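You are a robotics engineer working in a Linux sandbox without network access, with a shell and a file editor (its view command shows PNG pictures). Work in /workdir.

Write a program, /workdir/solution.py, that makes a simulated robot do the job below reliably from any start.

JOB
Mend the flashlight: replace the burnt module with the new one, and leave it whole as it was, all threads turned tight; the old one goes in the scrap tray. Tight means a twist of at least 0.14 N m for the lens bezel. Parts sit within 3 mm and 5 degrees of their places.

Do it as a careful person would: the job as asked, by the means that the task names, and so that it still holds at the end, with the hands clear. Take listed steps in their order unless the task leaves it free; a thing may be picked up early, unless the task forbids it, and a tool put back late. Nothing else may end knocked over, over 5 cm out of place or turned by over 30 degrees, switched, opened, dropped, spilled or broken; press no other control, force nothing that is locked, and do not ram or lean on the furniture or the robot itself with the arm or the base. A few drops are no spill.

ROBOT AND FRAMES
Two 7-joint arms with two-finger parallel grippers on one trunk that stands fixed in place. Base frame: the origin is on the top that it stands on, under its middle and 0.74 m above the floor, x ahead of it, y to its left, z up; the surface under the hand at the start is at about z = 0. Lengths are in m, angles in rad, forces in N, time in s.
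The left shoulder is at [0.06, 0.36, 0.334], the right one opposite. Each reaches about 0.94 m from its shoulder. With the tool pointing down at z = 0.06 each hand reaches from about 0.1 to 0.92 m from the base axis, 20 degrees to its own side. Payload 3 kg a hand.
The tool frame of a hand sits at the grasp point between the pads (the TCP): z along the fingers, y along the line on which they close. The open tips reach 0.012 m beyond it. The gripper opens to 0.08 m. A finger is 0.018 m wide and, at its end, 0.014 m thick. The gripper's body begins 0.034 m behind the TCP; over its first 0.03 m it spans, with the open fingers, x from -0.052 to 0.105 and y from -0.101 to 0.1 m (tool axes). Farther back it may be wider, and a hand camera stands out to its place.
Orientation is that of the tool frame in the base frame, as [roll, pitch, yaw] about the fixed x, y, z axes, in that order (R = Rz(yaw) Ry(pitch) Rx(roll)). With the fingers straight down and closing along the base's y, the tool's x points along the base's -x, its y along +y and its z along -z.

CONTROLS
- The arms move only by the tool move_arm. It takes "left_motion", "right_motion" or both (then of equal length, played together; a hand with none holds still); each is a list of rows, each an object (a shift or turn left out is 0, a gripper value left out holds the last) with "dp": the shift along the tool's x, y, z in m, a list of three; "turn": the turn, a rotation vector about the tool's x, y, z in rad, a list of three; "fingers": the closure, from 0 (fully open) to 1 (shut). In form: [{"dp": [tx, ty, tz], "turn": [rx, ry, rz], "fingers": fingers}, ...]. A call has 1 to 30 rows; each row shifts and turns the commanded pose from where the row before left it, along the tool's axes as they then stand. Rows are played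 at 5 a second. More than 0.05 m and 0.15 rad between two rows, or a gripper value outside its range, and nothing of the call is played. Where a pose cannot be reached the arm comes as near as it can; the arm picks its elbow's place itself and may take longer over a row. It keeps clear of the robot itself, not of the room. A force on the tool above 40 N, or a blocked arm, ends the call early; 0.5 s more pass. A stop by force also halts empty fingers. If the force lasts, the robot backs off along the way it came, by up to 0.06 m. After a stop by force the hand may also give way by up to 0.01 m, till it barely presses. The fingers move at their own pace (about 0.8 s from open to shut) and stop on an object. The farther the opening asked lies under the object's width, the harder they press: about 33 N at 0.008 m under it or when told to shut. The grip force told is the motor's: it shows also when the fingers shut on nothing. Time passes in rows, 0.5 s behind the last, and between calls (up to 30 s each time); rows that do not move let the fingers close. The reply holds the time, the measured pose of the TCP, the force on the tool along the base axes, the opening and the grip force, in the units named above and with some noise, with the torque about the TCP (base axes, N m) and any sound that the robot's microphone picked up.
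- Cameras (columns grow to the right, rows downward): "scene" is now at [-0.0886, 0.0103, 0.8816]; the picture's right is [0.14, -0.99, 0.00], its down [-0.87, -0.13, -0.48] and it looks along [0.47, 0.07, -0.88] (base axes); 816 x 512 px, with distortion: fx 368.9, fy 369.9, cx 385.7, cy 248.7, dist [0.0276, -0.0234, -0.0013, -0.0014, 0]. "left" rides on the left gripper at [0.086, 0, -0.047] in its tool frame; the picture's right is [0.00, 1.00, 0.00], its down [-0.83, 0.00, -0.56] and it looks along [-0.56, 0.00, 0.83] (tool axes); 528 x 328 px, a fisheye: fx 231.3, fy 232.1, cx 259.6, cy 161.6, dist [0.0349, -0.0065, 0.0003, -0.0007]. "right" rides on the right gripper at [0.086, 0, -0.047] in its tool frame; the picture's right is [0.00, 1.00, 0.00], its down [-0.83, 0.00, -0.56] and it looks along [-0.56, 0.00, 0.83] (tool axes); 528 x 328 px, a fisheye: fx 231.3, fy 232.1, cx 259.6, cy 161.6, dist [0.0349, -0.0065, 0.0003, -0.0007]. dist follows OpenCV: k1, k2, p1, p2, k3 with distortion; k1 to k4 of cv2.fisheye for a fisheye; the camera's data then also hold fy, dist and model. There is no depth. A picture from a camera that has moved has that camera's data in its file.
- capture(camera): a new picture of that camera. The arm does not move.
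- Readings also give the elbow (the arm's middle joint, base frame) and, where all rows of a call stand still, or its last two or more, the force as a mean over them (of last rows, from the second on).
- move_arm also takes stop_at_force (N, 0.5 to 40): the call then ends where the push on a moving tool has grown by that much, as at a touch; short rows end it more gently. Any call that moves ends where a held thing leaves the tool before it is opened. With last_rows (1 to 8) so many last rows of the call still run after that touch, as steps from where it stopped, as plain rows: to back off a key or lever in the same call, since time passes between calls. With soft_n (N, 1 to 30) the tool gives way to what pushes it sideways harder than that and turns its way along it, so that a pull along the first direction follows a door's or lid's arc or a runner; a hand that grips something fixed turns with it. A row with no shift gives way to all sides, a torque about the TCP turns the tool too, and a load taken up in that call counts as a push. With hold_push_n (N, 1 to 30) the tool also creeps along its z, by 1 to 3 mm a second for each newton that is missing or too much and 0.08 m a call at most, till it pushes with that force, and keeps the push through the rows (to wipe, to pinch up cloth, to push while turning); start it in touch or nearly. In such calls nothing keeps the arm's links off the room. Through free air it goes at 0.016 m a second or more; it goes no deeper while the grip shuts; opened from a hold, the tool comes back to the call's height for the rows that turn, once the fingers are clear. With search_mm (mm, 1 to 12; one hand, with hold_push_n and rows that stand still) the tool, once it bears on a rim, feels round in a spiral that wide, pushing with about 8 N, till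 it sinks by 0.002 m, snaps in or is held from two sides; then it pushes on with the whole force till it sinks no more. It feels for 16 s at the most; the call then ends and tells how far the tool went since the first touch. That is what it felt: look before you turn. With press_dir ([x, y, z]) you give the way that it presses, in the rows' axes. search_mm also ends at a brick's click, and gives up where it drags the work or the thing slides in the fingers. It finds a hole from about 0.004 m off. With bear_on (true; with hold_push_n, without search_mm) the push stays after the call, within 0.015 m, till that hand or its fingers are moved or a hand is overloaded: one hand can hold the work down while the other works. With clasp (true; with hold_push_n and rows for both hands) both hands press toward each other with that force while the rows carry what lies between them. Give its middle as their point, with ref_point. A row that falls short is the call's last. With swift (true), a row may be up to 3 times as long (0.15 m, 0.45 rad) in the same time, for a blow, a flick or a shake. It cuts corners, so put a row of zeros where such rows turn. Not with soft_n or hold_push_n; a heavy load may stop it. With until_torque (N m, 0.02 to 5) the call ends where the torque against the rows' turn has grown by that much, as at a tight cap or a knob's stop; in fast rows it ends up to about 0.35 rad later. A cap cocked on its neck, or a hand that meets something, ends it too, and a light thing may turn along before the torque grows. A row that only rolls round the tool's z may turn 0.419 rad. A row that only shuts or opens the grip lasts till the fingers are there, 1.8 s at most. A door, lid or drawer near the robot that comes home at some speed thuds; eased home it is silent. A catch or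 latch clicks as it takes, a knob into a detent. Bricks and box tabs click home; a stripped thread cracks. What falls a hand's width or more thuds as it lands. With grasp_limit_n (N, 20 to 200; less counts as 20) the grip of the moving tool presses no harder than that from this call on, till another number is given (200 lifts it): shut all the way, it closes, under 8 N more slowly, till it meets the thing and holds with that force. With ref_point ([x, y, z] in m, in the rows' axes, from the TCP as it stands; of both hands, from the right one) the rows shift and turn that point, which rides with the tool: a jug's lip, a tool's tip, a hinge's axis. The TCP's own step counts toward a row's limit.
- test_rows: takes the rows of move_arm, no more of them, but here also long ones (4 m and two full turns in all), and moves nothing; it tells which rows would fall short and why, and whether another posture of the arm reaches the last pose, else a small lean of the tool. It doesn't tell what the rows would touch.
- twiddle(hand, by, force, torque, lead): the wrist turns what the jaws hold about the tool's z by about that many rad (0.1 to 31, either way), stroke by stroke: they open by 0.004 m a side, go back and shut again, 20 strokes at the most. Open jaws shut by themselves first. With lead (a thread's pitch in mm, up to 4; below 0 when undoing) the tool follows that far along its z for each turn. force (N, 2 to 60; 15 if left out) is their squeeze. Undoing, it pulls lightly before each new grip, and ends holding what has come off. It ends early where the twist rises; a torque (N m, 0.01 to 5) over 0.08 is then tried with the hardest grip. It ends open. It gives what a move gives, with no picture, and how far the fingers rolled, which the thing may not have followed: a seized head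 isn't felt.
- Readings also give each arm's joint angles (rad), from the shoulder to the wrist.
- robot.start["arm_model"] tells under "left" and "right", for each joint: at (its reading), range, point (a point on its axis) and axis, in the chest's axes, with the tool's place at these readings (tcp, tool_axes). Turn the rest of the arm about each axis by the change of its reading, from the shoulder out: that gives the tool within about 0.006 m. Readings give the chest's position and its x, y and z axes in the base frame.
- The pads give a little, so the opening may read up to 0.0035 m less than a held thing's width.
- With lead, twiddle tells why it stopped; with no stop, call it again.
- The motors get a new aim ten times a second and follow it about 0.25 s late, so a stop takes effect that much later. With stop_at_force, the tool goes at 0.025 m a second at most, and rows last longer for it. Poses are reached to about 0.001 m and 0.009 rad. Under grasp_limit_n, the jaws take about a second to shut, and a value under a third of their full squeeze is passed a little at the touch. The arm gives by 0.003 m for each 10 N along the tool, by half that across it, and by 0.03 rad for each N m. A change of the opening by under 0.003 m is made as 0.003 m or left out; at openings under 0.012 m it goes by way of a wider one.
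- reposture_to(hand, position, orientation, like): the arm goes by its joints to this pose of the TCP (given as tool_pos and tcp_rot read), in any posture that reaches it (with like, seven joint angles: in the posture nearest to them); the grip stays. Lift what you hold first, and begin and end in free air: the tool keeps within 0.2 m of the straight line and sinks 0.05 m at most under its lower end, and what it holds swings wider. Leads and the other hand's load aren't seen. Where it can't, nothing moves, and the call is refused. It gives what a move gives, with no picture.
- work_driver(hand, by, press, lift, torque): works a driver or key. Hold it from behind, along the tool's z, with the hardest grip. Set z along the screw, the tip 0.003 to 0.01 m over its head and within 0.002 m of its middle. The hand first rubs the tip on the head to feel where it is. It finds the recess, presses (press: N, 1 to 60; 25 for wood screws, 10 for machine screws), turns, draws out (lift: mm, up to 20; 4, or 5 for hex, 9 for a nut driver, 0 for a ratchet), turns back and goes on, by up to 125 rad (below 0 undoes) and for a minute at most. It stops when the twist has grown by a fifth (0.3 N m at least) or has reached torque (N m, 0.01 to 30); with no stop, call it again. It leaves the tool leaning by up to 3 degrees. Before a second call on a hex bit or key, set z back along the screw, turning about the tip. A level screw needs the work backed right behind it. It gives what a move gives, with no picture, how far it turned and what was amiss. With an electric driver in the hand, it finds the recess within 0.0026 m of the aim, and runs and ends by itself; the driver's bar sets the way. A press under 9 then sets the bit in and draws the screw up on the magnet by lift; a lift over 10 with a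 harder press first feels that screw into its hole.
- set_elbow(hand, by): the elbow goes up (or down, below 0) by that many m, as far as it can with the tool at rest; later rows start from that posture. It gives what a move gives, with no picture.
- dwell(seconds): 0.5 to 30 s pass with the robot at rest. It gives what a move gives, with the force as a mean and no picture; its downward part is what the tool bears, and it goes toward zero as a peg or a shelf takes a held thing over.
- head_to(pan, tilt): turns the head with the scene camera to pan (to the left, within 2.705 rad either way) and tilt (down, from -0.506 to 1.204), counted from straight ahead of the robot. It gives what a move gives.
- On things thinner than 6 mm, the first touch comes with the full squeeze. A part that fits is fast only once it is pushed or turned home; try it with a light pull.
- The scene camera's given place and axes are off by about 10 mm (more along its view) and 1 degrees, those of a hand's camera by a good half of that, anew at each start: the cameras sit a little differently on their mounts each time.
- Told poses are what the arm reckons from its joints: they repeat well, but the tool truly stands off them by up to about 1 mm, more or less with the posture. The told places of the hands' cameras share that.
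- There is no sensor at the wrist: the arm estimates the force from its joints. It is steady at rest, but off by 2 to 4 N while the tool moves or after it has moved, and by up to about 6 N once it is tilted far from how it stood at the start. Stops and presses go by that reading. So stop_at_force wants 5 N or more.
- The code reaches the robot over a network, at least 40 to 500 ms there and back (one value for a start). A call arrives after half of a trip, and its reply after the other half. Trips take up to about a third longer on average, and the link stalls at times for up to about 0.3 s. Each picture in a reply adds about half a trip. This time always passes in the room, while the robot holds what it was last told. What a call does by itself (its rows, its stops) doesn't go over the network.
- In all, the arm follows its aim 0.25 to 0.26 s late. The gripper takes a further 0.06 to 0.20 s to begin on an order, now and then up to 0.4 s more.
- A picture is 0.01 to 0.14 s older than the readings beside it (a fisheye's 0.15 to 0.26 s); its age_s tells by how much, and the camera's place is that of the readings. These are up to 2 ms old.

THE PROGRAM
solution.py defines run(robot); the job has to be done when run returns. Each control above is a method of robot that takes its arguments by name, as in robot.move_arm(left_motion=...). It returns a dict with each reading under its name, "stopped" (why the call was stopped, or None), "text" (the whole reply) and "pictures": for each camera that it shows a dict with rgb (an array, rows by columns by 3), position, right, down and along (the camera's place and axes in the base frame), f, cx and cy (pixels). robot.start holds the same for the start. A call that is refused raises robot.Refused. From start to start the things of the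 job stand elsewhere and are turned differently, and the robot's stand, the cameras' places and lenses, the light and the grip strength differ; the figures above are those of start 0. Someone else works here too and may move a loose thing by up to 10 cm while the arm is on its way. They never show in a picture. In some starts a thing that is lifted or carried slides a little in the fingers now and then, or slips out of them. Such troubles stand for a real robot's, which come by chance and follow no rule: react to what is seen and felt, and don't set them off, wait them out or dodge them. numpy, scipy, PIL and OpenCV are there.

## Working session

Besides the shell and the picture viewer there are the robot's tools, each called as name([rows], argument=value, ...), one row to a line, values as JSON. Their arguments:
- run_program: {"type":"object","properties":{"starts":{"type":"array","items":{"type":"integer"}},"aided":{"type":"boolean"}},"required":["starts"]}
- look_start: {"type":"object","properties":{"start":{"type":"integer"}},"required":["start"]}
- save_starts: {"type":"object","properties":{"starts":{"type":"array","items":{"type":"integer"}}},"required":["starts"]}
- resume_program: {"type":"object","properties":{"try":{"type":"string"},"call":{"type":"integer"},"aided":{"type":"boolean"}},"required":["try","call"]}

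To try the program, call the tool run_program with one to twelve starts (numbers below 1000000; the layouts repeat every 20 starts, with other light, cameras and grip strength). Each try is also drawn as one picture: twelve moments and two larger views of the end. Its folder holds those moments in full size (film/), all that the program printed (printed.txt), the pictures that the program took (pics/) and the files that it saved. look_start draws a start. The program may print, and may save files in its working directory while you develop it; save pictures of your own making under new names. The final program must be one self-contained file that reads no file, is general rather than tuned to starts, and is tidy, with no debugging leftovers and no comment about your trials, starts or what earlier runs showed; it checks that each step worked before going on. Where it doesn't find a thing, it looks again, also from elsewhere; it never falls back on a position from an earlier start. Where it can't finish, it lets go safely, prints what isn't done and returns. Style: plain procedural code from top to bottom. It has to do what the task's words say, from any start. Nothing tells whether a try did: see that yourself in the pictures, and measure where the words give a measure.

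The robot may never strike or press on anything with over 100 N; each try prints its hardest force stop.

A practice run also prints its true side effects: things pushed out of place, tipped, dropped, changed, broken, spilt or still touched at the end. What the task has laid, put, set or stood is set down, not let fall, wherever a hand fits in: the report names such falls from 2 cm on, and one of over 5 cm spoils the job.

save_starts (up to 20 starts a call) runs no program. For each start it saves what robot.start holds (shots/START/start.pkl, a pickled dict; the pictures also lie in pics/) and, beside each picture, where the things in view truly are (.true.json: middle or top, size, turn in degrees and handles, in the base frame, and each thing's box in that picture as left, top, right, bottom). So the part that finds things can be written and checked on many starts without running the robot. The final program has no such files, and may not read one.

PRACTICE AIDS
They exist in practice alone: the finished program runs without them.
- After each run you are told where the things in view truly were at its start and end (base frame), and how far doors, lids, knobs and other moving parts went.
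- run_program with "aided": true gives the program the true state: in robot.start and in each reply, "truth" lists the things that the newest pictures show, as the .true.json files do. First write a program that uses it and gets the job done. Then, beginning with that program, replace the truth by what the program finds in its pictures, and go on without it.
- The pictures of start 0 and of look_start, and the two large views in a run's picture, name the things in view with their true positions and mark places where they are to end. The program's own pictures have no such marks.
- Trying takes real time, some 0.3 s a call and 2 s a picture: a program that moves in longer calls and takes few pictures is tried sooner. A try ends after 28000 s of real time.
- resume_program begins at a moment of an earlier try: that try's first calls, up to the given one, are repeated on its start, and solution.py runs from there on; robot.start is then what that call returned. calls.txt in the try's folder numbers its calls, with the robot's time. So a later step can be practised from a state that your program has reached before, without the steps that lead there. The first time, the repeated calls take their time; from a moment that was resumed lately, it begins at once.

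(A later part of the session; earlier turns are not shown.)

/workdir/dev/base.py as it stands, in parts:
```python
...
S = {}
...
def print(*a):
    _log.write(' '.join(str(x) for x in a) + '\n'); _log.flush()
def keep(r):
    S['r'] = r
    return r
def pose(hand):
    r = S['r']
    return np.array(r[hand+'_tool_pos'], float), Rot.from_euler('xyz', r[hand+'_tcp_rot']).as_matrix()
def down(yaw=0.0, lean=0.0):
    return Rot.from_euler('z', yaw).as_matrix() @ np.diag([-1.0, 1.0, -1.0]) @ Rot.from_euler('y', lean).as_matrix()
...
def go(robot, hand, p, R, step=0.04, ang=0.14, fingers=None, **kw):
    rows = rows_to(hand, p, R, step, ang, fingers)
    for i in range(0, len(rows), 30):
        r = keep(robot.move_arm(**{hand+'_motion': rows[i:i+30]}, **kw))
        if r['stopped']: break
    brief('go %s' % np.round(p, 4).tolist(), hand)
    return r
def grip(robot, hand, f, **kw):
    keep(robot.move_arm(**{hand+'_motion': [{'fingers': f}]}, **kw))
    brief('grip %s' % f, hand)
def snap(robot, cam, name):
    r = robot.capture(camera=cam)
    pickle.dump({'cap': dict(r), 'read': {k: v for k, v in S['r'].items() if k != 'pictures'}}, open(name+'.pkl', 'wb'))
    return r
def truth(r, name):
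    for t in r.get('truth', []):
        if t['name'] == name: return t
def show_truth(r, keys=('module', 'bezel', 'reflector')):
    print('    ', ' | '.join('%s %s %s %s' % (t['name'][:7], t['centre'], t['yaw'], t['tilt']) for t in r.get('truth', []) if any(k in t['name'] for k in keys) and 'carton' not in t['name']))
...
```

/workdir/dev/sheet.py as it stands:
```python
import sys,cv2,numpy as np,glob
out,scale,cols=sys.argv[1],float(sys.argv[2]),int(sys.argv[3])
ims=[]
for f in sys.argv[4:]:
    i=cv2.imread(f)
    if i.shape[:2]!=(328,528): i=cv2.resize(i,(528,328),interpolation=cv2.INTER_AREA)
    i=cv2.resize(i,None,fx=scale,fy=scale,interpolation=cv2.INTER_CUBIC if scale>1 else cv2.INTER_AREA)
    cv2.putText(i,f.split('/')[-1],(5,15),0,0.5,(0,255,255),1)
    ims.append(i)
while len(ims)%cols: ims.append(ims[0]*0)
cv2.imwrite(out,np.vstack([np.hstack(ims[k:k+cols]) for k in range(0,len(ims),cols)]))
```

resume_program(try="007_start0", call=91, aided=true)

```text
start 0: the program ran to its end; ended at 133 s after 21 calls; force stops 0; side effects: lamp module burnt is still touched; lamp bezel is still touched; picture: runs/008_start0/film.png
truly, at the start (base frame, m): new module middle [0.45, 0.044, 0.013], turned 136.0 degrees; reflector middle [0.325, -0.03, 0.144], turned -90.0 degrees; lens bezel middle [0.325, -0.03, 0.142], turned -90.0 degrees; burnt module middle [0.325, -0.03, 0.131], turned -90.0 degrees; scrap tray top [0.358, 0.127, 0.006], turned -78.0 degrees; carton of reflectors middle [0.59, -0.435, 0.075], turned -94.0 degrees; flashlight leaflet middle [0.619, -0.011, 0.135], turned -85.0 degrees; brass thumb nut middle [0.44, 0.34, 0.009], turned -90.0 degrees; brass thumb nut middle [0.44, 0.415, 0.009], turned -90.0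 degrees
truly, at the end (base frame, m): new module middle [0.45, 0.044, 0.013], turned 136.0 degrees; reflector middle [0.28, -0.18, 0.016], turned -91.0 degrees; lens bezel middle [0.301, 0.25, 0.289], turned -155.0 degrees; burnt module middle [0.325, -0.03, 0.152], turned -90.0 degrees; scrap tray top [0.358, 0.127, 0.006], turned -78.0 degrees; flashlight middle [0.325, -0.03, 0.071], turned -90.0 degrees; scrap tray middle [0.358, 0.127, 0.016], turned -78.0 degrees; short led strip middle [0.31, 0.312, 0.027], turned 180.0 degrees; short led strip middle [0.31, 0.343, 0.027], turned 180.0 degrees; flashlight leaflet middle [0.619, -0.011, 0.135], turned -85.0 degrees; short led strip middle [0.31, 0.374, 0.027], turned 180.0 degrees; short led strip middle [0.31, 0.405, 0.027], turned 180.0 degrees; short led strip middle [0.31, 0.436, 0.027], turned 180.0 degrees; brass thumb nut middle [0.44, 0.34, 0.009], turned -90.0 degrees; brass thumb nut middle [0.44, 0.415, 0.009], turned -90.0 degrees; pressure bar middle [0.365, 0.492, 0.009], turned 0.0 degrees
```

```bash
cd /workdir; D=$(ls -d runs/* | tail -1); cat $D/log.txt | cut -c1-170 | grep -v '^left' | tail -42; python3 dev/sheet.py my/z.png 1.5 2 $(ls $D/pics/*.png | tail -n 5 | sed 1d)
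```

```text
go [0.28, -0.18, 0.19] t 113.9 p [0.2802, -0.1802, 0.1892] rot [3.14, 0.003, -1.94] F [0.0, 0.4, -0.9] M [-0.03, -0.09, 0.1] w 0.044 g 19.8 q7 -0.937 stop None 
     new mod [0.45, 0.044, 0.013] 136.0 0 | reflect [0.28, -0.18, 0.185] -90.0 0 | lens be [0.301, 0.25, 0.289] -155.0 0 | burnt m [0.325, -0.03, 0.131] -90.0 0
go [0.28, -0.18, 0.035] t 116.1 p [0.2804, -0.1795, 0.0347] rot [3.14, 0.003, -1.94] F [-0.1, -0.6, -0.3] M [0.16, 0.04, 0.22] w 0.044 g 19.6 q7 -1.581 stop None 
     new mod [0.45, 0.044, 0.013] 136.0 0 | reflect [0.28, -0.179, 0.031] -90.0 0 | lens be [0.301, 0.25, 0.289] -155.0 0 | burnt m [0.325, -0.03, 0.131] -90.0 0
go [0.28, -0.18, 0.015] t 118.8 p [0.2799, -0.1802, 0.02] rot [3.14, 0.0, -1.948] F [-0.2, 0.6, 0.6] M [0.02, 0.01, 0.17] w 0.044 g 19.7 q7 -1.613 stop stopped in row 10 
     new mod [0.45, 0.044, 0.013] 136.0 0 | reflect [0.28, -0.18, 0.016] -91.0 0 | lens be [0.301, 0.25, 0.289] -155.0 0
grip 0.1 t 120.0 p [0.2799, -0.1802, 0.0199] rot [3.14, 0.0, -1.948] F [-0.1, 0.5, 0.4] M [0.02, 0.02, 0.17] w 0.0721 g 0.0 q7 -1.613 stop None 
go [0.28, -0.18, 0.1] t 121.2 p [0.2802, -0.1798, 0.1005] rot [-3.138, -0.002, -1.943] F [0.4, 0.1, -0.6] M [0.07, 0.07, 0.0] w 0.0721 g 0.1 q7 -1.356 stop None 
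     new mod [0.45, 0.044, 0.013] 136.0 0 | reflect [0.28, -0.18, 0.016] -91.0 0 | lens be [0.301, 0.25, 0.289] -155.0 0
go [0.28, -0.18, 0.2] t 122.5 p [0.2793, -0.1801, 0.2001] rot [-3.138, 0.0, -1.941] F [0.3, 0.4, -0.3] M [0.06, 0.15, 0.04] w 0.0721 g 0.1 q7 -1.197 stop None 
go [0.325, -0.03, 0.2] t 123.9 p [0.3247, -0.0291, 0.1994] rot [3.14, -0.003, -1.939] F [-0.6, -0.5, 0.0] M [0.16, -0.03, -0.11] w 0.0481 g 0.1 q7 -1.005 stop None 
go [0.325, -0.03, 0.144] t 125.8 p [0.3254, -0.0298, 0.1447] rot [3.141, 0.0, -1.939] F [-0.6, 0.4, 1.0] M [0.07, 0.05, -0.04] w 0.0481 g 0.0 q7 -1.061 stop None 
grip 1.0 t 127.6 p [0.3253, -0.0299, 0.1447] rot [3.141, 0.0, -1.939] F [-0.6, 0.4, 1.1] M [0.05, 0.05, -0.03] w 0.0208 g 33.2 q7 -1.061 stop None 
go [0.3253, -0.0299, 0.1477] t 128.4 p [0.3253, -0.0299, 0.1476] rot [3.141, 0.0, -1.939] F [-0.4, 0.9, 0.6] M [0.01, -0.05, 0.01] w 0.0208 g 32.7 q7 -1.058 stop None 
     burnt m [0.325, -0.03, 0.134] -90.0 0 | flashli [0.325, -0.03, 0.071] -90.0 0 | flashli [0.619, -0.011, 0.135] -85.0 0
go [0.3253, -0.0299, 0.1507] t 129.2 p [0.3254, -0.0296, 0.1506] rot [3.141, 0.001, -1.939] F [-0.4, -0.7, 0.0] M [0.17, 0.04, 0.03] w 0.0208 g 33.4 q7 -1.054 stop None 
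     burnt m [0.325, -0.03, 0.137] -90.0 0 | flashli [0.325, -0.03, 0.071] -90.0 0 | flashli [0.619, -0.011, 0.135] -85.0 0
go [0.3253, -0.0299, 0.1537] t 130.1 p [0.3252, -0.0308, 0.1536] rot [3.141, 0.0, -1.937] F [0.0, -0.5, -0.3] M [0.13, -0.04, 0.0] w 0.0208 g 33.3 q7 -1.052 stop None 
     burnt m [0.325, -0.031, 0.14] -90.0 0 | flashli [0.325, -0.03, 0.071] -90.0 0 | flashli [0.619, -0.011, 0.135] -85.0 0
go [0.3253, -0.0299, 0.1567] t 130.9 p [0.3251, -0.03, 0.1564] rot [3.141, 0.0, -1.937] F [-0.1, 0.5, -0.4] M [0.11, -0.06, -0.09] w 0.0208 g 33.2 q7 -1.047 stop None 
     burnt m [0.325, -0.03, 0.143] -90.0 0 | flashli [0.325, -0.03, 0.071] -90.0 0 | flashli [0.619, -0.011, 0.135] -85.0 0
go [0.3253, -0.0299, 0.1597] t 131.7 p [0.3255, -0.0299, 0.1601] rot [3.142, 0.0, -1.948] F [0.7, 0.3, -0.3] M [0.14, 0.11, 0.01] w 0.0208 g 33.3 q7 -1.033 stop None 
     burnt m [0.325, -0.03, 0.147] -91.0 0 | flashli [0.325, -0.03, 0.071] -90.0 0 | flashli [0.619, -0.011, 0.135] -85.0 0
go [0.3253, -0.0299, 0.1627] t 132.5 p [0.3252, -0.0295, 0.1624] rot [-3.141, 0.0, -1.939] F [0.3, 0.5, -0.2] M [0.06, 0.1, 0.01] w 0.0208 g 32.9 q7 -1.038 stop None 
     burnt m [0.325, -0.03, 0.149] -90.0 0 | flashli [0.325, -0.03, 0.071] -90.0 0 | flashli [0.619, -0.011, 0.135] -85.0 0
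go [0.3253, -0.0299, 0.1657] t 133.3 p [0.3252, -0.0293, 0.1655] rot [-3.141, 0.0, -1.939] F [-0.7, -0.6, -0.4] M [0.19, -0.02, 0.02] w 0.0208 g 33.2 q7 -1.035 stop None 
     burnt m [0.325, -0.03, 0.152] -90.0 0 | flashli [0.325, -0.03, 0.071] -90.0 0 | flashli [0.619, -0.011, 0.135] -85.0 0
     new mod [0.45, 0.044, 0.013] 136.0 0 | reflect [0.28, -0.18, 0.016] -91.0 0 | lens be [0.301, 0.25, 0.289] -155.0 0 | burnt m [0.325, -0.03, 0.152] -90.0 0
```

View /workdir/my/z.png

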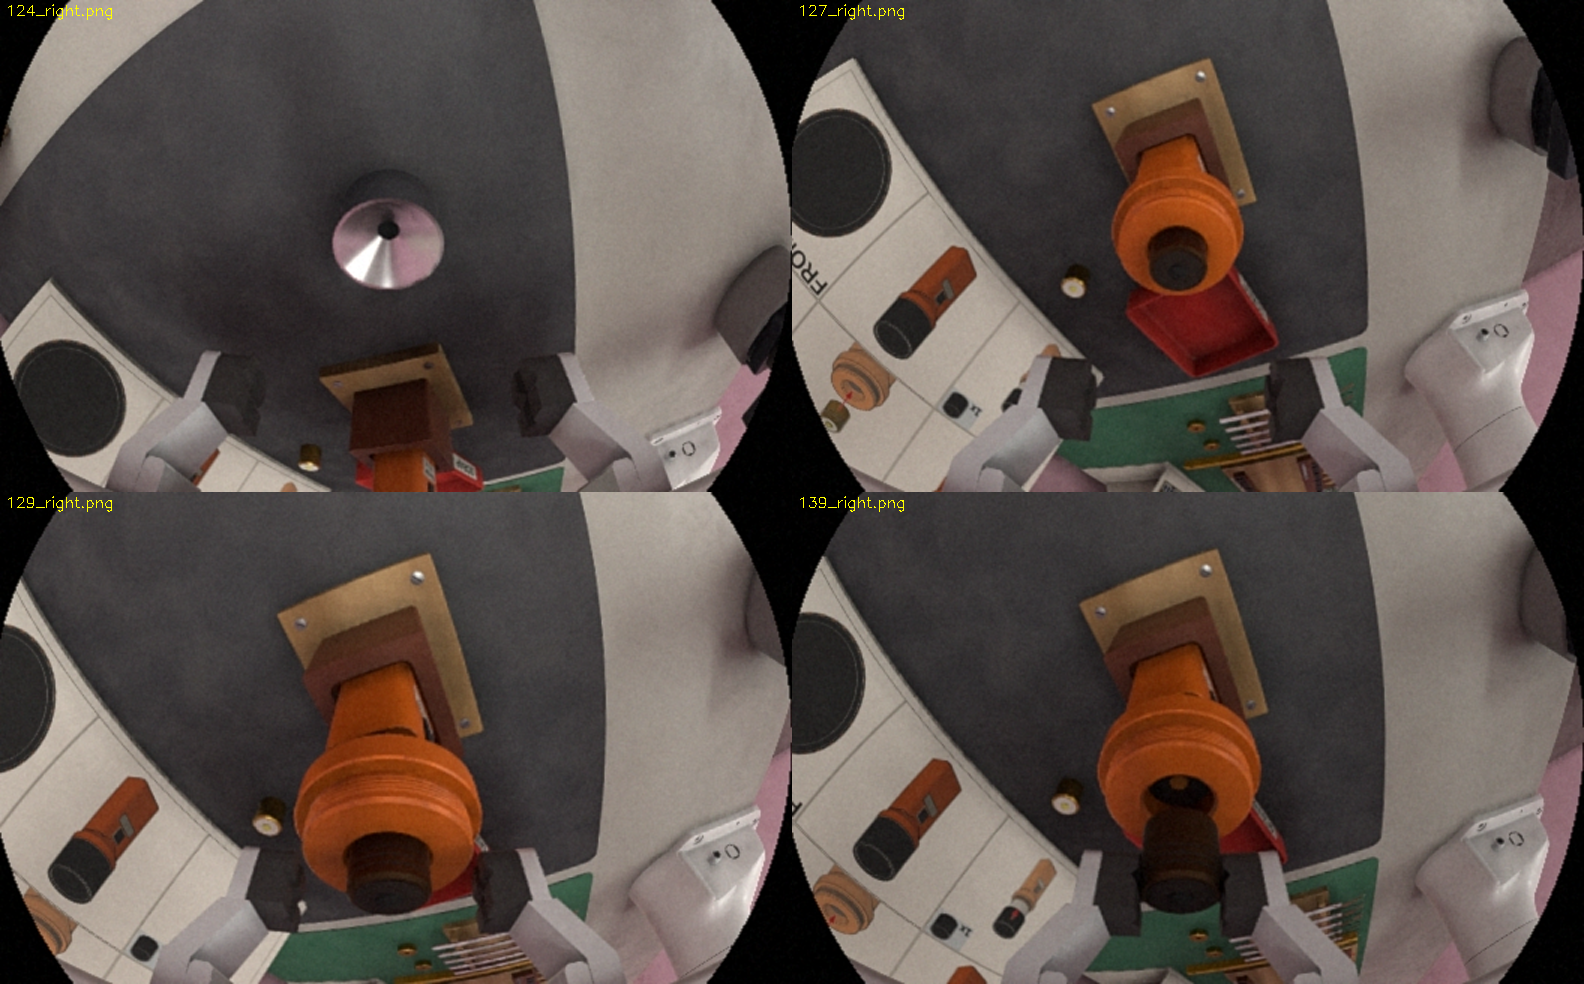

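```bash
cd /workdir/dev; tail -1 ../runs/008_start0/calls.txt; cat > e7.py <<'EOF'
def run(robot):
    keep(robot.start)
    F = np.array([0.325, -0.03])
    h = 'right'
    R = down(1.2)
    p, _ = pose(h)
    for off in ([0.001, 0], [0.002, 0], [0.003, 0], [0, 0.002], [0.0045, 0]):
        print('OFFSET', off)
        r = go(robot, h, [F[0]+off[0], F[1]+off[1], 0.160], R)
        r = go(robot, h, [F[0]+off[0], F[1]+off[1], 0.142], R, step=0.001, stop_at_force=6); show_truth(r, ['burnt'])
        r = go(robot, h, [F[0]+off[0], F[1]+off[1], 0.160], R, step=0.005)
    r = go(robot, h, [F[0], F[1], 0.21], R)
    r = snap(robot, h, 'g0')
    R = down(1.5)
    r = go(robot, h, [0.358, 0.127, 0.21], R)
    R = down(0.2)
    r = go(robot, h, [0.368, 0.140, 0.21], R)
    r = snap(robot, h, 'g1')
    r = go(robot, h, [0.368, 0.140, 0.045], R, stop_at_force=10)
    r = go(robot, h, [0.368, 0.140, 0.025], R, step=0.002, stop_at_force=6); show_truth(r, ['burnt'])
    grip(robot, h, 0.55)
    r = snap(robot, h, 'g2')
    r = go(robot, h, [0.368, 0.140, 0.21], R); show_truth(r, ['burnt'])
    r = snap(robot, h, 'g3')
    R = down(-0.2)
    r = go(robot, h, [0.45, 0.044, 0.21], R)
    r = snap(robot, h, 'g4')
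    r = go(robot, h, [0.45, 0.044, 0.08], R, stop_at_force=10)
    r = snap(robot, h, 'g5')
    r = go(robot, h, [0.45, 0.044, 0.025], R, stop_at_force=10)
    r = snap(robot, h, 'g6')
    grip(robot, h, 1.0)
    r = go(robot, h, [0.45, 0.044, 0.18], R); show_truth(r, ['new'])
    r = snap(robot, h, 'g7')
    r = go(robot, h, [F[0], F[1], 0.18], R); show_truth(r, ['new'])
    r = snap(robot, h, 'g8')
    r = go(robot, h, [F[0], F[1], 0.160], R)
    r = snap(robot, h, 'g9')
    r = go(robot, h, [F[0], F[1], 0.138], R, step=0.001, stop_at_force=6); show_truth(r, ['new'])
    grip(robot, h, 0.55)
    r = go(robot, h, [F[0], F[1], 0.20], R); show_truth(r)
    r = snap(robot, h, 'g10')
EOF
cat base.py e7.py > ../solution.py
```

```text
112 133.3 s capture
```

resume_program(try="008_start0", call=112, aided=true)

```text
start 0: the program ran to its end; ended at 204 s after 43 calls; force stops 0; side effects: lamp bezel is still touched; picture: runs/009_start0/film.png
truly, at the start (base frame, m): new module middle [0.45, 0.044, 0.013], turned 136.0 degrees; reflector middle [0.325, -0.03, 0.144], turned -90.0 degrees; lens bezel middle [0.325, -0.03, 0.142], turned -90.0 degrees; burnt module middle [0.325, -0.03, 0.131], turned -90.0 degrees; scrap tray top [0.358, 0.127, 0.006], turned -78.0 degrees; carton of reflectors middle [0.59, -0.435, 0.075], turned -94.0 degrees; flashlight leaflet middle [0.619, -0.011, 0.135], turned -85.0 degrees; brass thumb nut middle [0.44, 0.34, 0.009], turned -90.0 degrees; brass thumb nut middle [0.44, 0.415, 0.009], turned -90.0 degrees
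truly, at the end (base frame, m): new module middle [0.448, 0.038, 0.013], turned 134.0 degrees; reflector middle [0.28, -0.18, 0.016], turned -91.0 degrees; lens bezel middle [0.301, 0.251, 0.289], turned -155.0 degrees; burnt module middle [0.368, 0.139, 0.017], turned -148.0 degrees; scrap tray top [0.358, 0.127, 0.006], turned -78.0 degrees; flashlight middle [0.325, -0.03, 0.071], turned -90.0 degrees; scrap tray middle [0.358, 0.127, 0.016], turned -78.0 degrees; short led strip middle [0.31, 0.312, 0.027], turned 180.0 degrees; short led strip middle [0.31, 0.343, 0.027], turned 180.0 degrees; short led strip middle [0.31, 0.374, 0.027], turned 180.0 degrees; flashlight leaflet middle [0.619, -0.011, 0.135], turned -85.0 degrees; short led strip middle [0.31, 0.405, 0.027], turned 180.0 degrees; short led strip middle [0.31, 0.436, 0.027], turned 180.0 degrees; brass thumb nut middle [0.44, 0.34, 0.009], turned -90.0 degrees; brass thumb nut middle [0.44, 0.415, 0.009], turned -90.0 degrees; pressure bar middle [0.365, 0.492, 0.009], turned 0.0 degrees
```

```bash
cd /workdir; D=$(ls -d runs/* | tail -1); cat $D/log.txt | sed 's/rot \[[^]]*\] //; s/M \[[^]]*\] //' | cut -c1-150 | grep -v '^left\|0.16\] t' | tail -52; python3 dev/sheet.py my/z.png 1.0 3 $(ls $D/pics/*.png | tail -n 9)
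```

```text
OFFSET [0.001, 0]
go [0.326, -0.03, 0.142] t 138.7 p [0.3258, -0.0302, 0.1447] F [0.3, 0.5, -0.1] w 0.0208 g 33.3 q7 -1.063 stop stopped in row 19 (right hand): the for
     burnt m [0.326, -0.031, 0.131] -90.0 0
OFFSET [0.002, 0]
go [0.327, -0.03, 0.142] t 145.1 p [0.3273, -0.0294, 0.1449] F [-0.7, 0.2, 0.3] w 0.0208 g 33.4 q7 -1.058 stop stopped in row 18 (right hand): the for
     burnt m [0.327, -0.03, 0.131] -90.0 0
OFFSET [0.003, 0]
go [0.328, -0.03, 0.142] t 149.6 p [0.3282, -0.0296, 0.1547] F [0.7, 0.3, 0.3] w 0.0208 g 33.5 q7 -1.037 stop stopped in row 9 (right hand): the force
     burnt m [0.328, -0.03, 0.141] -91.0 0
OFFSET [0, 0.002]
go [0.325, -0.028, 0.142] t 155.4 p [0.3253, -0.0285, 0.1447] F [1.0, 0.3, -0.4] w 0.0208 g 33.2 q7 -1.04 stop stopped in row 17 (right hand): the for
     burnt m [0.325, -0.029, 0.131] -90.0 0
OFFSET [0.0045, 0]
go [0.3295, -0.03, 0.142] t 159.8 p [0.3306, -0.0295, 0.1547] F [-0.5, 0.9, -0.3] w 0.0208 g 32.7 q7 -1.038 stop stopped in row 8 (right hand): the fo
     burnt m [0.33, -0.03, 0.141] -90.0 0
go [0.325, -0.03, 0.21] t 161.8 p [0.3249, -0.0301, 0.21] F [0.4, -0.5, -0.3] w 0.0208 g 33.4 q7 -0.981 stop None 
go [0.358, 0.127, 0.21] t 163.5 p [0.3576, 0.1267, 0.2093] F [0.0, -0.5, -0.6] w 0.0208 g 33.2 q7 -1.047 stop None 
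go [0.368, 0.14, 0.21] t 166.1 p [0.3678, 0.1394, 0.2107] F [0.3, 0.0, 0.1] w 0.0208 g 33.2 q7 0.346 stop None 
go [0.368, 0.14, 0.045] t 173.9 p [0.3672, 0.1406, 0.0452] F [0.1, 0.5, 0.0] w 0.0208 g 33.1 q7 0.311 stop None 
go [0.368, 0.14, 0.025] t 176.7 p [0.3684, 0.1403, 0.0305] F [0.0, 0.4, 0.5] w 0.0208 g 33.1 q7 0.291 stop stopped in row 11 (right hand): the force o
     burnt m [0.368, 0.14, 0.017] -148.0 0
grip 0.55 t 177.9 p [0.3684, 0.14, 0.0301] F [0.2, 0.1, -0.8] w 0.0356 g 0.0 q7 0.29 stop None 
go [0.368, 0.14, 0.21] t 179.9 p [0.3674, 0.14, 0.2103] F [-0.3, 0.1, 0.8] w 0.0356 g 0.0 q7 0.534 stop None 
     burnt m [0.368, 0.139, 0.017] -148.0 0
go [0.45, 0.044, 0.21] t 181.5 p [0.4507, 0.0441, 0.2106] F [0.2, 1.8, 0.8] w 0.0356 g 0.1 q7 0.693 stop None 
go [0.45, 0.044, 0.08] t 187.4 p [0.4495, 0.0436, 0.0798] F [-0.1, -0.2, 0.3] w 0.0356 g 0.1 q7 0.504 stop None 
go [0.45, 0.044, 0.025] t 190.3 p [0.4499, 0.0445, 0.0257] F [0.3, 0.1, -0.2] w 0.0356 g 0.0 q7 0.435 stop None 
grip 1.0 t 191.7 p [0.4499, 0.0444, 0.0257] F [0.2, 0.1, -0.1] w 0.0208 g 33.1 q7 0.435 stop None 
go [0.45, 0.044, 0.18] t 193.3 p [0.4505, 0.0434, 0.1799] F [0.2, 0.9, 0.0] w 0.0 g 26.0 q7 0.642 stop stopped in row 4 (right hand): the held thing l
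     new mod [0.448, 0.038, 0.013] 134.0 0
go [0.325, -0.03, 0.18] t 195.1 p [0.3242, -0.0298, 0.1794] F [-0.2, 0.5, 0.5] w 0.0 g 25.6 q7 1.391 stop None 
     new mod [0.448, 0.038, 0.013] 134.0 0
go [0.325, -0.03, 0.138] t 200.9 p [0.3257, -0.0302, 0.1425] F [0.7, 0.1, 1.6] w 0.0 g 25.2 q7 1.147 stop stopped in row 21 (right hand): the force on
     new mod [0.448, 0.038, 0.013] 134.0 0
grip 0.55 t 202.1 p [0.3257, -0.0301, 0.1425] F [-0.1, -0.5, 3.3] w 0.0359 g 0.1 q7 1.147 stop None 
go [0.325, -0.03, 0.2] t 203.5 p [0.3247, -0.0296, 0.2] F [-0.1, 0.2, -1.3] w 0.0359 g 0.1 q7 0.75 stop None 
     new mod [0.448, 0.038, 0.013] 134.0 0 | reflect [0.28, -0.18, 0.016] -91.0 0 | lens be [0.301, 0.251, 0.289] -155.0 0 | burnt m [0.368, 0.139, 0.
```

View /workdir/my/z.png

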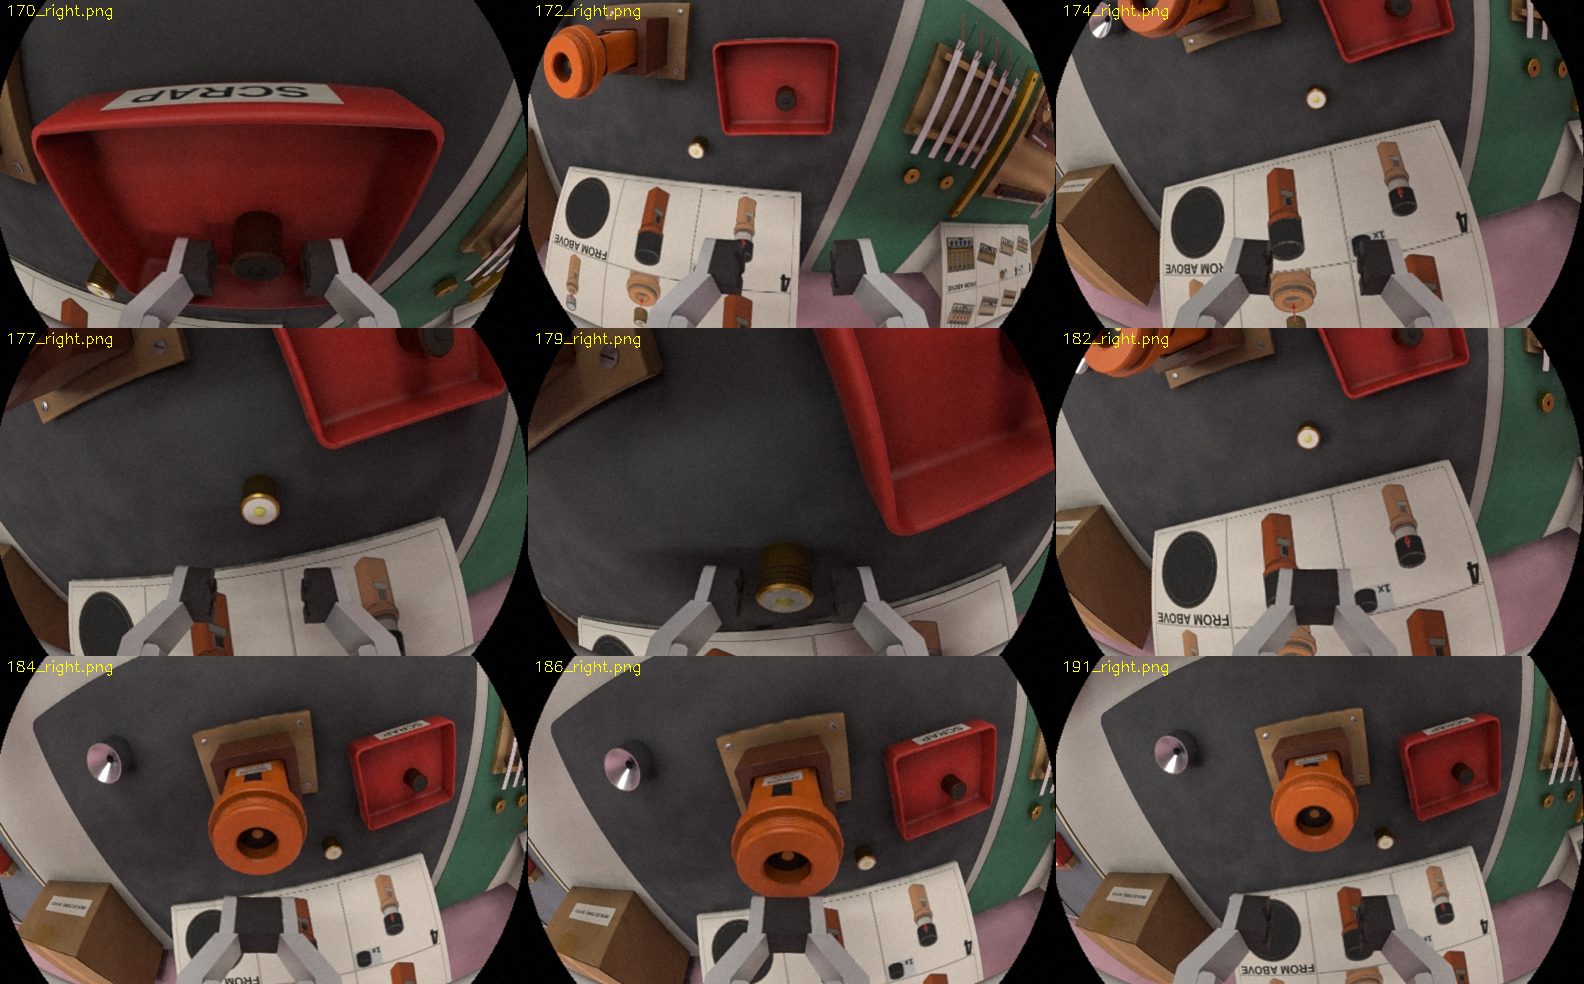

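```bash
cd /workdir/dev; tail -1 ../runs/009_start0/calls.txt; cat > e8.py <<'EOF'
def run(robot):
    keep(robot.start)
    F = np.array([0.325, -0.03])
    h = 'right'
    R = down(-0.2)
    for i in range(3):
        c = truth(S['r'], 'new module')['centre']
        grip(robot, h, 0.4)
        r = go(robot, h, [c[0], c[1], 0.2], R)
        r = go(robot, h, [c[0], c[1], 0.05], R)
        r = go(robot, h, [c[0], c[1], 0.025], R, stop_at_force=10)
        grip(robot, h, 1.0)
        r = go(robot, h, [c[0], c[1], 0.18], R); show_truth(r, ['new'])
        if not r['stopped']: break
    r = snap(robot, h, 'g7')
    r = go(robot, h, [F[0], F[1], 0.18], R); show_truth(r, ['new'])
    r = snap(robot, h, 'g8')
    r = go(robot, h, [F[0], F[1], 0.160], R)
    r = snap(robot, h, 'g9')
    r = go(robot, h, [F[0], F[1], 0.138], R, step=0.001, stop_at_force=6); show_truth(r, ['new'])
    grip(robot, h, 0.55)
    r = go(robot, h, [F[0], F[1], 0.20], R); show_truth(r)
    r = snap(robot, h, 'g10')
    R = down(1.2)
    for i in range(3):
        c = truth(S['r'], 'reflector')['centre']
        grip(robot, h, 0.1)
        r = go(robot, h, [c[0], c[1], 0.2], R)
        r = go(robot, h, [c[0], c[1], 0.05], R)
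        r = go(robot, h, [c[0], c[1], 0.02], R, stop_at_force=10)
        grip(robot, h, 1.0)
        r = go(robot, h, [c[0], c[1], 0.19], R); show_truth(r, ['refl'])
        if not r['stopped']: break
    r = go(robot, h, [F[0], F[1], 0.18], R); show_truth(r, ['refl'])
    r = snap(robot, h, 'g11')
    for off in ([0.004, 0], [0.003, 0], [0.002, 0], [0, 0.002], [0.0, 0]):
        print('OFFSET', off)
        r = go(robot, h, [F[0]+off[0], F[1]+off[1], 0.165], R, step=0.005)
        r = go(robot, h, [F[0]+off[0], F[1]+off[1], 0.144], R, step=0.001, stop_at_force=6); show_truth(r, ['refl'])
        if off[0] == off[1] == 0: break
        r = go(robot, h, [F[0]+off[0], F[1]+off[1], 0.165], R, step=0.005)
    grip(robot, h, 0.1)
    r = go(robot, h, [F[0], F[1], 0.22], R); show_truth(r)
    r = snap(robot, h, 'g12')
    r = go(robot, h, [0.33, -0.3, 0.36], down(0))
    h = 'left'
    R = down(-0.3)
    r = go(robot, h, [F[0], F[1], 0.25], R)
    r = go(robot, h, [F[0], F[1], 0.20], R); show_truth(r, ['bezel'])
    r = snap(robot, h, 'g13')
    for off in ([0.005, 0], [0.003, 0], [0.002, 0], [0, 0.002], [0.0, 0]):
        print('OFFSET', off)
        r = go(robot, h, [F[0]+off[0], F[1]+off[1], 0.2], R, step=0.005)
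        r = go(robot, h, [F[0]+off[0], F[1]+off[1], 0.15], R, step=0.002, stop_at_force=6); show_truth(r, ['refl', 'bezel'])
        if off[0] == off[1] == 0: break
        r = go(robot, h, [F[0]+off[0], F[1]+off[1], 0.2], R, step=0.005)
    r = snap(robot, h, 'g14')
EOF
cat base.py e8.py > ../solution.py
```

```text
155 203.6 s capture
```

resume_program(try="009_start0", call=154, aided=true)

```text
start 0: the program ran to its end; ended at 304 s after 59 calls; force stops 1, the hardest at 40 N; side effects: lamp bezel is still touched; picture: runs/010_start0/film.png
truly, at the start (base frame, m): new module middle [0.45, 0.044, 0.013], turned 136.0 degrees; reflector middle [0.325, -0.03, 0.144], turned -90.0 degrees; lens bezel middle [0.325, -0.03, 0.142], turned -90.0 degrees; burnt module middle [0.325, -0.03, 0.131], turned -90.0 degrees; scrap tray top [0.358, 0.127, 0.006], turned -78.0 degrees; carton of reflectors middle [0.59, -0.435, 0.075], turned -94.0 degrees; flashlight leaflet middle [0.619, -0.011, 0.135], turned -85.0 degrees; brass thumb nut middle [0.44, 0.34, 0.009], turned -90.0 degrees; brass thumb nut middle [0.44, 0.415, 0.009], turned -90.0 degrees
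truly, at the end (base frame, m): new module middle [0.327, -0.028, 0.136], turned 157.0 degrees; reflector middle [0.28, -0.18, 0.016], turned -91.0 degrees; lens bezel middle [0.325, -0.03, 0.146], turned -81.0 degrees; burnt module middle [0.368, 0.139, 0.017], turned -148.0 degrees; scrap tray top [0.358, 0.127, 0.006], turned -78.0 degrees; flashlight middle [0.325, -0.03, 0.071], turned -90.0 degrees; scrap tray middle [0.358, 0.127, 0.016], turned -78.0 degrees; flashlight leaflet middle [0.619, -0.011, 0.135], turned -85.0 degrees; short led strip middle [0.31, 0.312, 0.027], turned 180.0 degrees; short led strip middle [0.31, 0.343, 0.027], turned 180.0 degrees; carton of reflectors middle [0.59, -0.435, 0.075], turned -94.0 degrees; brass thumb nut middle [0.44, 0.34, 0.009], turned -90.0 degrees; short led strip middle [0.31, 0.374, 0.027], turned 180.0 degrees
```

```bash
cd /workdir; D=$(ls -d runs/* | tail -1); cat $D/log.txt | sed 's/rot \[[^]]*\] //; s/M \[[^]]*\] //' | cut -c1-130 | grep -A1 'stopped\|OFFSET' | grep -v '^--\|stop None'; python3 dev/sheet.py my/z.png 1.0 3 $(ls $D/pics/*.png | tail -n 8)
```

```text
go [0.324, -0.03, 0.05] t 206.0 p [0.3246, -0.029, 0.1322] F [0.4, -0.2, 0.8] w 0.0478 g 0.1 q7 1.306 stop stopped in row 3 (right
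go [0.324, -0.03, 0.025] t 206.9 p [0.3249, -0.029, 0.1322] F [0.6, -1.1, 0.1] w 0.0478 g 0.2 q7 1.306 stop stopped in row 1 (righ
OFFSET [0.004, 0]
go [0.329, -0.03, 0.144] t 234.3 p [0.3289, -0.0294, 0.1546] F [1.3, -0.2, -0.3] w 0.0 g 23.2 q7 -0.171 stop stopped in row 13 (ri
     reflect [0.28, -0.18, 0.016] -91.0 0
OFFSET [0.003, 0]
go [0.328, -0.03, 0.144] t 239.7 p [0.3276, -0.0298, 0.1545] F [1.0, 0.2, 0.9] w 0.0 g 23.2 q7 -0.164 stop stopped in row 14 (righ
     reflect [0.28, -0.18, 0.016] -91.0 0
OFFSET [0.002, 0]
go [0.327, -0.03, 0.144] t 245.2 p [0.3275, -0.0297, 0.1542] F [0.6, -0.6, 0.3] w 0.0 g 22.4 q7 -0.157 stop stopped in row 14 (rig
     reflect [0.28, -0.18, 0.016] -91.0 0
OFFSET [0, 0.002]
go [0.325, -0.028, 0.144] t 250.6 p [0.3251, -0.0276, 0.1544] F [0.9, -0.4, 0.2] w 0.0 g 23.0 q7 -0.154 stop stopped in row 14 (ri
     reflect [0.28, -0.18, 0.016] -91.0 0
OFFSET [0.0, 0]
go [0.325, -0.03, 0.144] t 255.6 p [0.3255, -0.0304, 0.1545] F [0.4, -0.1, 1.2] w 0.0 g 23.2 q7 -0.136 stop stopped in row 12 (rig
     reflect [0.28, -0.18, 0.016] -91.0 0
OFFSET [0.005, 0]
go [0.33, -0.03, 0.15] t 270.4 p [0.33, -0.0309, 0.1618] F [1.0, 1.1, 0.6] w 0.0559 g 32.9 q7 0.726 stop stopped in row 23 (left h
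     reflect [0.28, -0.18, 0.016] -91.0 0 | lens be [0.33, -0.031, 0.151] -82.0 1
OFFSET [0.003, 0]
go [0.328, -0.03, 0.15] t 278.5 p [0.328, -0.0304, 0.1618] F [0.1, 0.9, 0.9] w 0.0559 g 32.6 q7 0.733 stop stopped in row 23 (left
     reflect [0.28, -0.18, 0.016] -91.0 0 | lens be [0.328, -0.031, 0.151] -81.0 0
OFFSET [0.002, 0]
go [0.327, -0.03, 0.15] t 286.9 p [0.3266, -0.0297, 0.1572] F [0.1, 1.8, 1.5] w 0.0559 g 33.1 q7 0.737 stop stopped in row 24 (lef
     reflect [0.28, -0.18, 0.016] -91.0 0 | lens be [0.326, -0.03, 0.147] -81.0 1
OFFSET [0, 0.002]
go [0.325, -0.028, 0.15] t 295.7 p [0.326, -0.0287, 0.1574] F [0.5, 1.3, -1.5] w 0.0559 g 32.8 q7 0.724 stop stopped in row 24 (le
     reflect [0.28, -0.18, 0.016] -91.0 0 | lens be [0.326, -0.029, 0.147] -81.0 1
OFFSET [0.0, 0]
go [0.325, -0.03, 0.15] t 304.3 p [0.325, -0.0303, 0.1569] F [0.0, 0.9, 1.3] w 0.0559 g 32.5 q7 0.75 stop stopped in row 24 (left 
     reflect [0.28, -0.18, 0.016] -91.0 0 | lens be [0.325, -0.03, 0.146] -81.0 0
```

View /workdir/my/z.png

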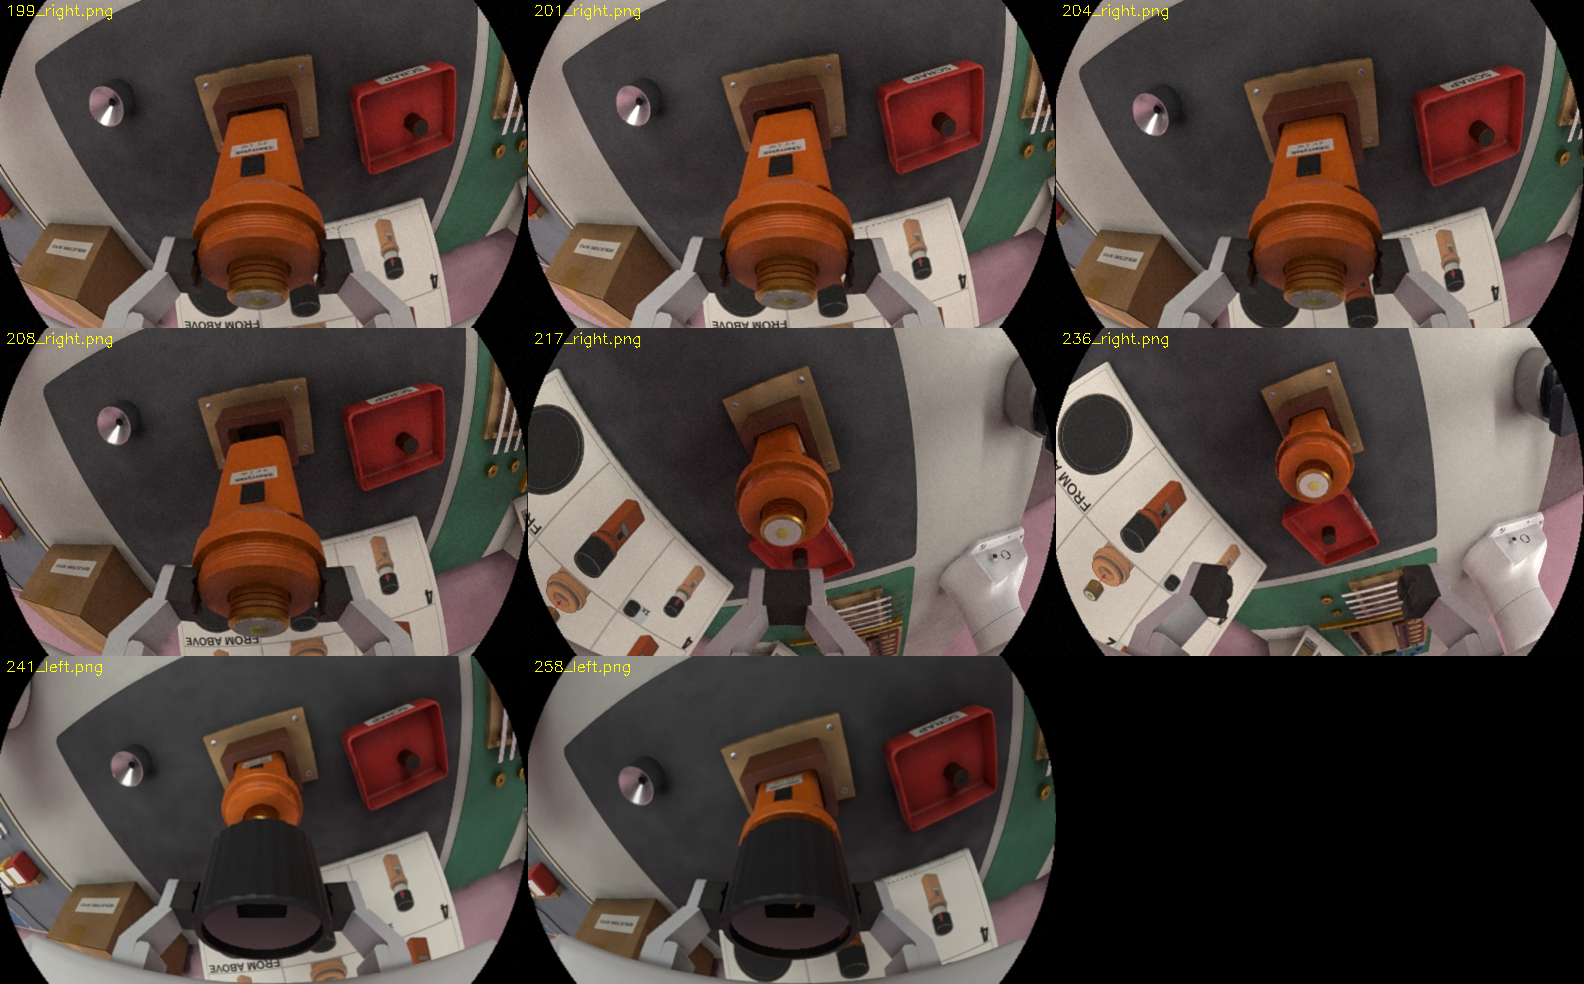

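```bash
cd /workdir; D=$(ls -d runs/* | tail -1); cat $D/log.txt | sed 's/rot \[[^]]*\] //; s/M \[[^]]*\] //' | cut -c1-170 | sed -n 9,26p
```

```text
     new mod [0.326, -0.03, 0.179] 136.0 0
go [0.325, -0.03, 0.16] t 211.1 p [0.3244, -0.0301, 0.1602] F [-0.5, 0.2, -0.9] w 0.0464 g 33.0 q7 1.302 stop None ['stops so far: 1, the hardest at 40 N']
go [0.325, -0.03, 0.138] t 216.5 p [0.3246, -0.0299, 0.1379] F [0.6, 0.1, -2.2] w 0.0464 g 33.2 q7 0.995 stop None ['stops so far: 1, the hardest at 40 N']
     new mod [0.325, -0.03, 0.137] 136.0 0
grip 0.55 t 217.2 p [0.3245, -0.0303, 0.1375] F [0.3, -0.5, -2.5] w 0.0464 g 33.1 q7 0.991 stop None ['stops so far: 1, the hardest at 40 N']
go [0.325, -0.03, 0.2] t 218.5 p [0.3261, -0.0296, 0.1999] F [0.0, 0.6, -2.0] w 0.0464 g 33.0 q7 1.429 stop None ['stops so far: 1, the hardest at 40 N']
     new mod [0.327, -0.03, 0.199] 136.0 0 | reflect [0.28, -0.18, 0.016] -91.0 0 | lens be [0.301, 0.25, 0.289] -154.0 0 | burnt m [0.368, 0.139, 0.017] -148.0 0
grip 0.1 t 219.8 p [0.3259, -0.0295, 0.1996] F [-0.5, 0.6, -0.4] w 0.0716 g 0.1 q7 1.428 stop None ['stops so far: 1, the hardest at 40 N']
go [0.28, -0.18, 0.2] t 222.4 p [0.2789, -0.1801, 0.1999] F [0.9, 0.3, 0.3] w 0.0716 g 0.0 q7 0.173 stop None ['stops so far: 1, the hardest at 40 N']
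go [0.28, -0.18, 0.05] t 224.4 p [0.2799, -0.18, 0.0732] F [-0.9, 0.1, 0.4] w 0.0716 g 0.0 q7 -0.084 stop None ["right hand out of reach, approached as far as the arm can
go [0.28, -0.18, 0.02] t 225.2 p [0.2799, -0.1801, 0.0731] F [-0.8, 0.0, 0.3] w 0.0716 g 0.1 q7 -0.084 stop None ['right hand out of reach, approached as far as the arm c
grip 1.0 t 226.6 p [0.2799, -0.1801, 0.0731] F [-0.8, 0.0, 0.4] w 0.0 g 23.3 q7 -0.084 stop None ['stops so far: 1, the hardest at 40 N']
go [0.28, -0.18, 0.19] t 228.2 p [0.2799, -0.1811, 0.1908] F [0.3, 0.2, -0.9] w 0.0 g 23.1 q7 0.037 stop None ['stops so far: 1, the hardest at 40 N']
     reflect [0.28, -0.18, 0.016] -91.0 0
go [0.325, -0.03, 0.18] t 229.6 p [0.3241, -0.0294, 0.1805] F [0.5, 0.6, -0.8] w 0.0 g 23.1 q7 -0.033 stop None ['stops so far: 1, the hardest at 40 N']
     reflect [0.28, -0.18, 0.016] -91.0 0
OFFSET [0.004, 0]
go [0.329, -0.03, 0.165] t 231.1 p [0.3289, -0.0292, 0.1642] F [0.5, -0.4, -0.1] w 0.0 g 23.0 q7 -0.094 stop None ['stops so far: 1, the hardest at 40 N']
```

```bash
cd /workdir; D=$(ls -d runs/* | tail -1); grep 'out of reach' $D/log.txt | sed 's/.*stop None//' | head -3; python3 - <<'EOF'
import pickle,glob
for d,n in [('008_start0','f0'),('008_start0','f2'),('009_start0','g6'),('010_start0','g11'),('003_start0','a4')]:
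    r=pickle.load(open(f'/workdir/runs/{d}/{n}.pkl','rb'))['read']
    h='left' if n[0]=='a' else 'right'
    print(d,n,r[h+'_tool_pos'],r[h+'_joint angles'],r[h+'_elbow'])
EOF
```

```text
 ["right hand out of reach, approached as far as the arm can: row 4 (row 4: the arm would meet the robot's body; short by 0.023 m and 0.0 rad)", 'stops so far: 1, the hardest at 40 N']
 ['right hand out of reach, approached as far as the arm can: row 1 (row 1: joint 4 at its end (1 is at the shoulder); short by 0.027 m and 0.0 rad)', 'stops so far: 1, the hardest at 40 N']
008_start0 f0 [0.2804, -0.1795, 0.0347] [-0.791, -0.757, 1.962, 2.861, 1.655, 0.691, -1.581] [-0.0539, -0.1361, 0.542]
008_start0 f2 [0.3247, -0.0291, 0.1994] [-0.497, -0.822, 1.412, 2.546, 0.983, 1.052, -1.005] [-0.0968, -0.1821, 0.5587]
009_start0 g6 [0.4499, 0.0445, 0.0257] [-1.63, -0.754, 2.48, 2.082, 0.855, 0.595, 0.435] [0.1258, -0.1, 0.52]
010_start0 g11 [0.3241, -0.0294, 0.1805] [-1.112, 0.248, 1.962, 2.628, -0.382, 0.648, -0.033] [0.1491, -0.369, 0.6482]
003_start0 a4 [0.3251, -0.03, 0.1486] [0.353, 0.12, 0.607, 2.494, -0.129, 0.553, -0.504] [0.143, 0.279, 0.6399]
```

```bash
cd /workdir/dev; cat > e9.py <<'EOF'
def run(robot):
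    keep(robot.start)
    go(robot, 'left', [0.40, 0.3, 0.40], down(0))
    go(robot, 'right', [0.40, -0.12, 0.36], down(0))
    R = down(-1.57, -0.97)
    go(robot, 'left', [0.40, 0.3, 0.40], down(-1.57))
    go(robot, 'left', [0.40, 0.16, 0.44], R)
    for k, yaw in enumerate([0, 0.8, 1.57, 3.1]):
        go(robot, 'right', [0.40, -0.12, 0.36], down(yaw))
        snap(robot, 'left', 'h%d' % k)
    grip(robot, 'right', 0.55)
    go(robot, 'right', [0.40, -0.12, 0.36], down(1.57))
    snap(robot, 'left', 'h4')
    go(robot, 'right', [0.40, -0.12, 0.36], down(1.57, -0.8))
    go(robot, 'right', [0.40, -0.10, 0.36], down(1.57, -1.5))
    snap(robot, 'left', 'h5')
    r = robot.test_rows(right_motion=[{'dp': [0, 0, -0.3]}])
    print({k: v for k, v in r.items()})
    r = robot.test_rows(right_motion=[{'dp': [0, 0, -0.01]}])
    print({k: v for k, v in r.items()})
EOF
cat base.py e9.py > ../solution.py
cat > geo.py <<'EOF'
import numpy as np, cv2, pickle
from scipy.spatial.transform import Rotation as Rot
def project(pic, P):
    P=np.atleast_2d(P)-np.array(pic['position'])
    x,y,z=P@np.array(pic['right']),P@np.array(pic['down']),P@np.array(pic['along'])
    k=pic['dist']
    if pic['model']=='fisheye':
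        r=np.hypot(x,y)+1e-12; t=np.arctan2(r,z); t2=t*t
        s=t*(1+t2*(k[0]+t2*(k[1]+t2*(k[2]+t2*k[3]))))/r
        u,v=x*s,y*s
    else:
        a,b=x/z,y/z; r2=a*a+b*b; s=1+r2*(k[0]+r2*(k[1]+r2*k[4]))
        u=a*s+2*k[2]*a*b+k[3]*(r2+2*a*a); v=b*s+k[2]*(r2+2*b*b)+2*k[3]*a*b
    return np.stack([pic['cx']+pic['f']*u,pic['cy']+pic['fy']*v],-1)
EOF
```

```text
(no output)
```

run_program(starts=[0], aided=true)

```text
start 0: the program ran to its end; ended at 24 s after 20 calls; force stops 0; side effects: none; picture: runs/011_start0/film.png
truly, at the start (base frame, m): new module middle [0.45, 0.044, 0.013], turned 136.0 degrees; reflector middle [0.325, -0.03, 0.144], turned -90.0 degrees; lens bezel middle [0.325, -0.03, 0.142], turned -90.0 degrees; burnt module middle [0.325, -0.03, 0.131], turned -90.0 degrees; scrap tray top [0.358, 0.127, 0.006], turned -78.0 degrees; carton of reflectors middle [0.59, -0.435, 0.075], turned -94.0 degrees; flashlight leaflet middle [0.619, -0.011, 0.135], turned -85.0 degrees; brass thumb nut middle [0.44, 0.34, 0.009], turned -90.0 degrees; brass thumb nut middle [0.44, 0.415, 0.009], turned -90.0 degrees
truly, at the end (base frame, m): new module middle [0.45, 0.044, 0.013], turned 136.0 degrees; reflector middle [0.325, -0.03, 0.144], turned -90.0 degrees; lens bezel middle [0.325, -0.03, 0.142], turned -90.0 degrees; scrap tray top [0.358, 0.127, 0.006], turned -78.0 degrees; flashlight middle [0.325, -0.03, 0.071], turned -90.0 degrees; flashlight leaflet middle [0.619, -0.011, 0.135], turned -85.0 degrees; scrap tray middle [0.358, 0.127, 0.016], turned -78.0 degrees; short led strip middle [0.31, 0.312, 0.027], turned 180.0 degrees
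```

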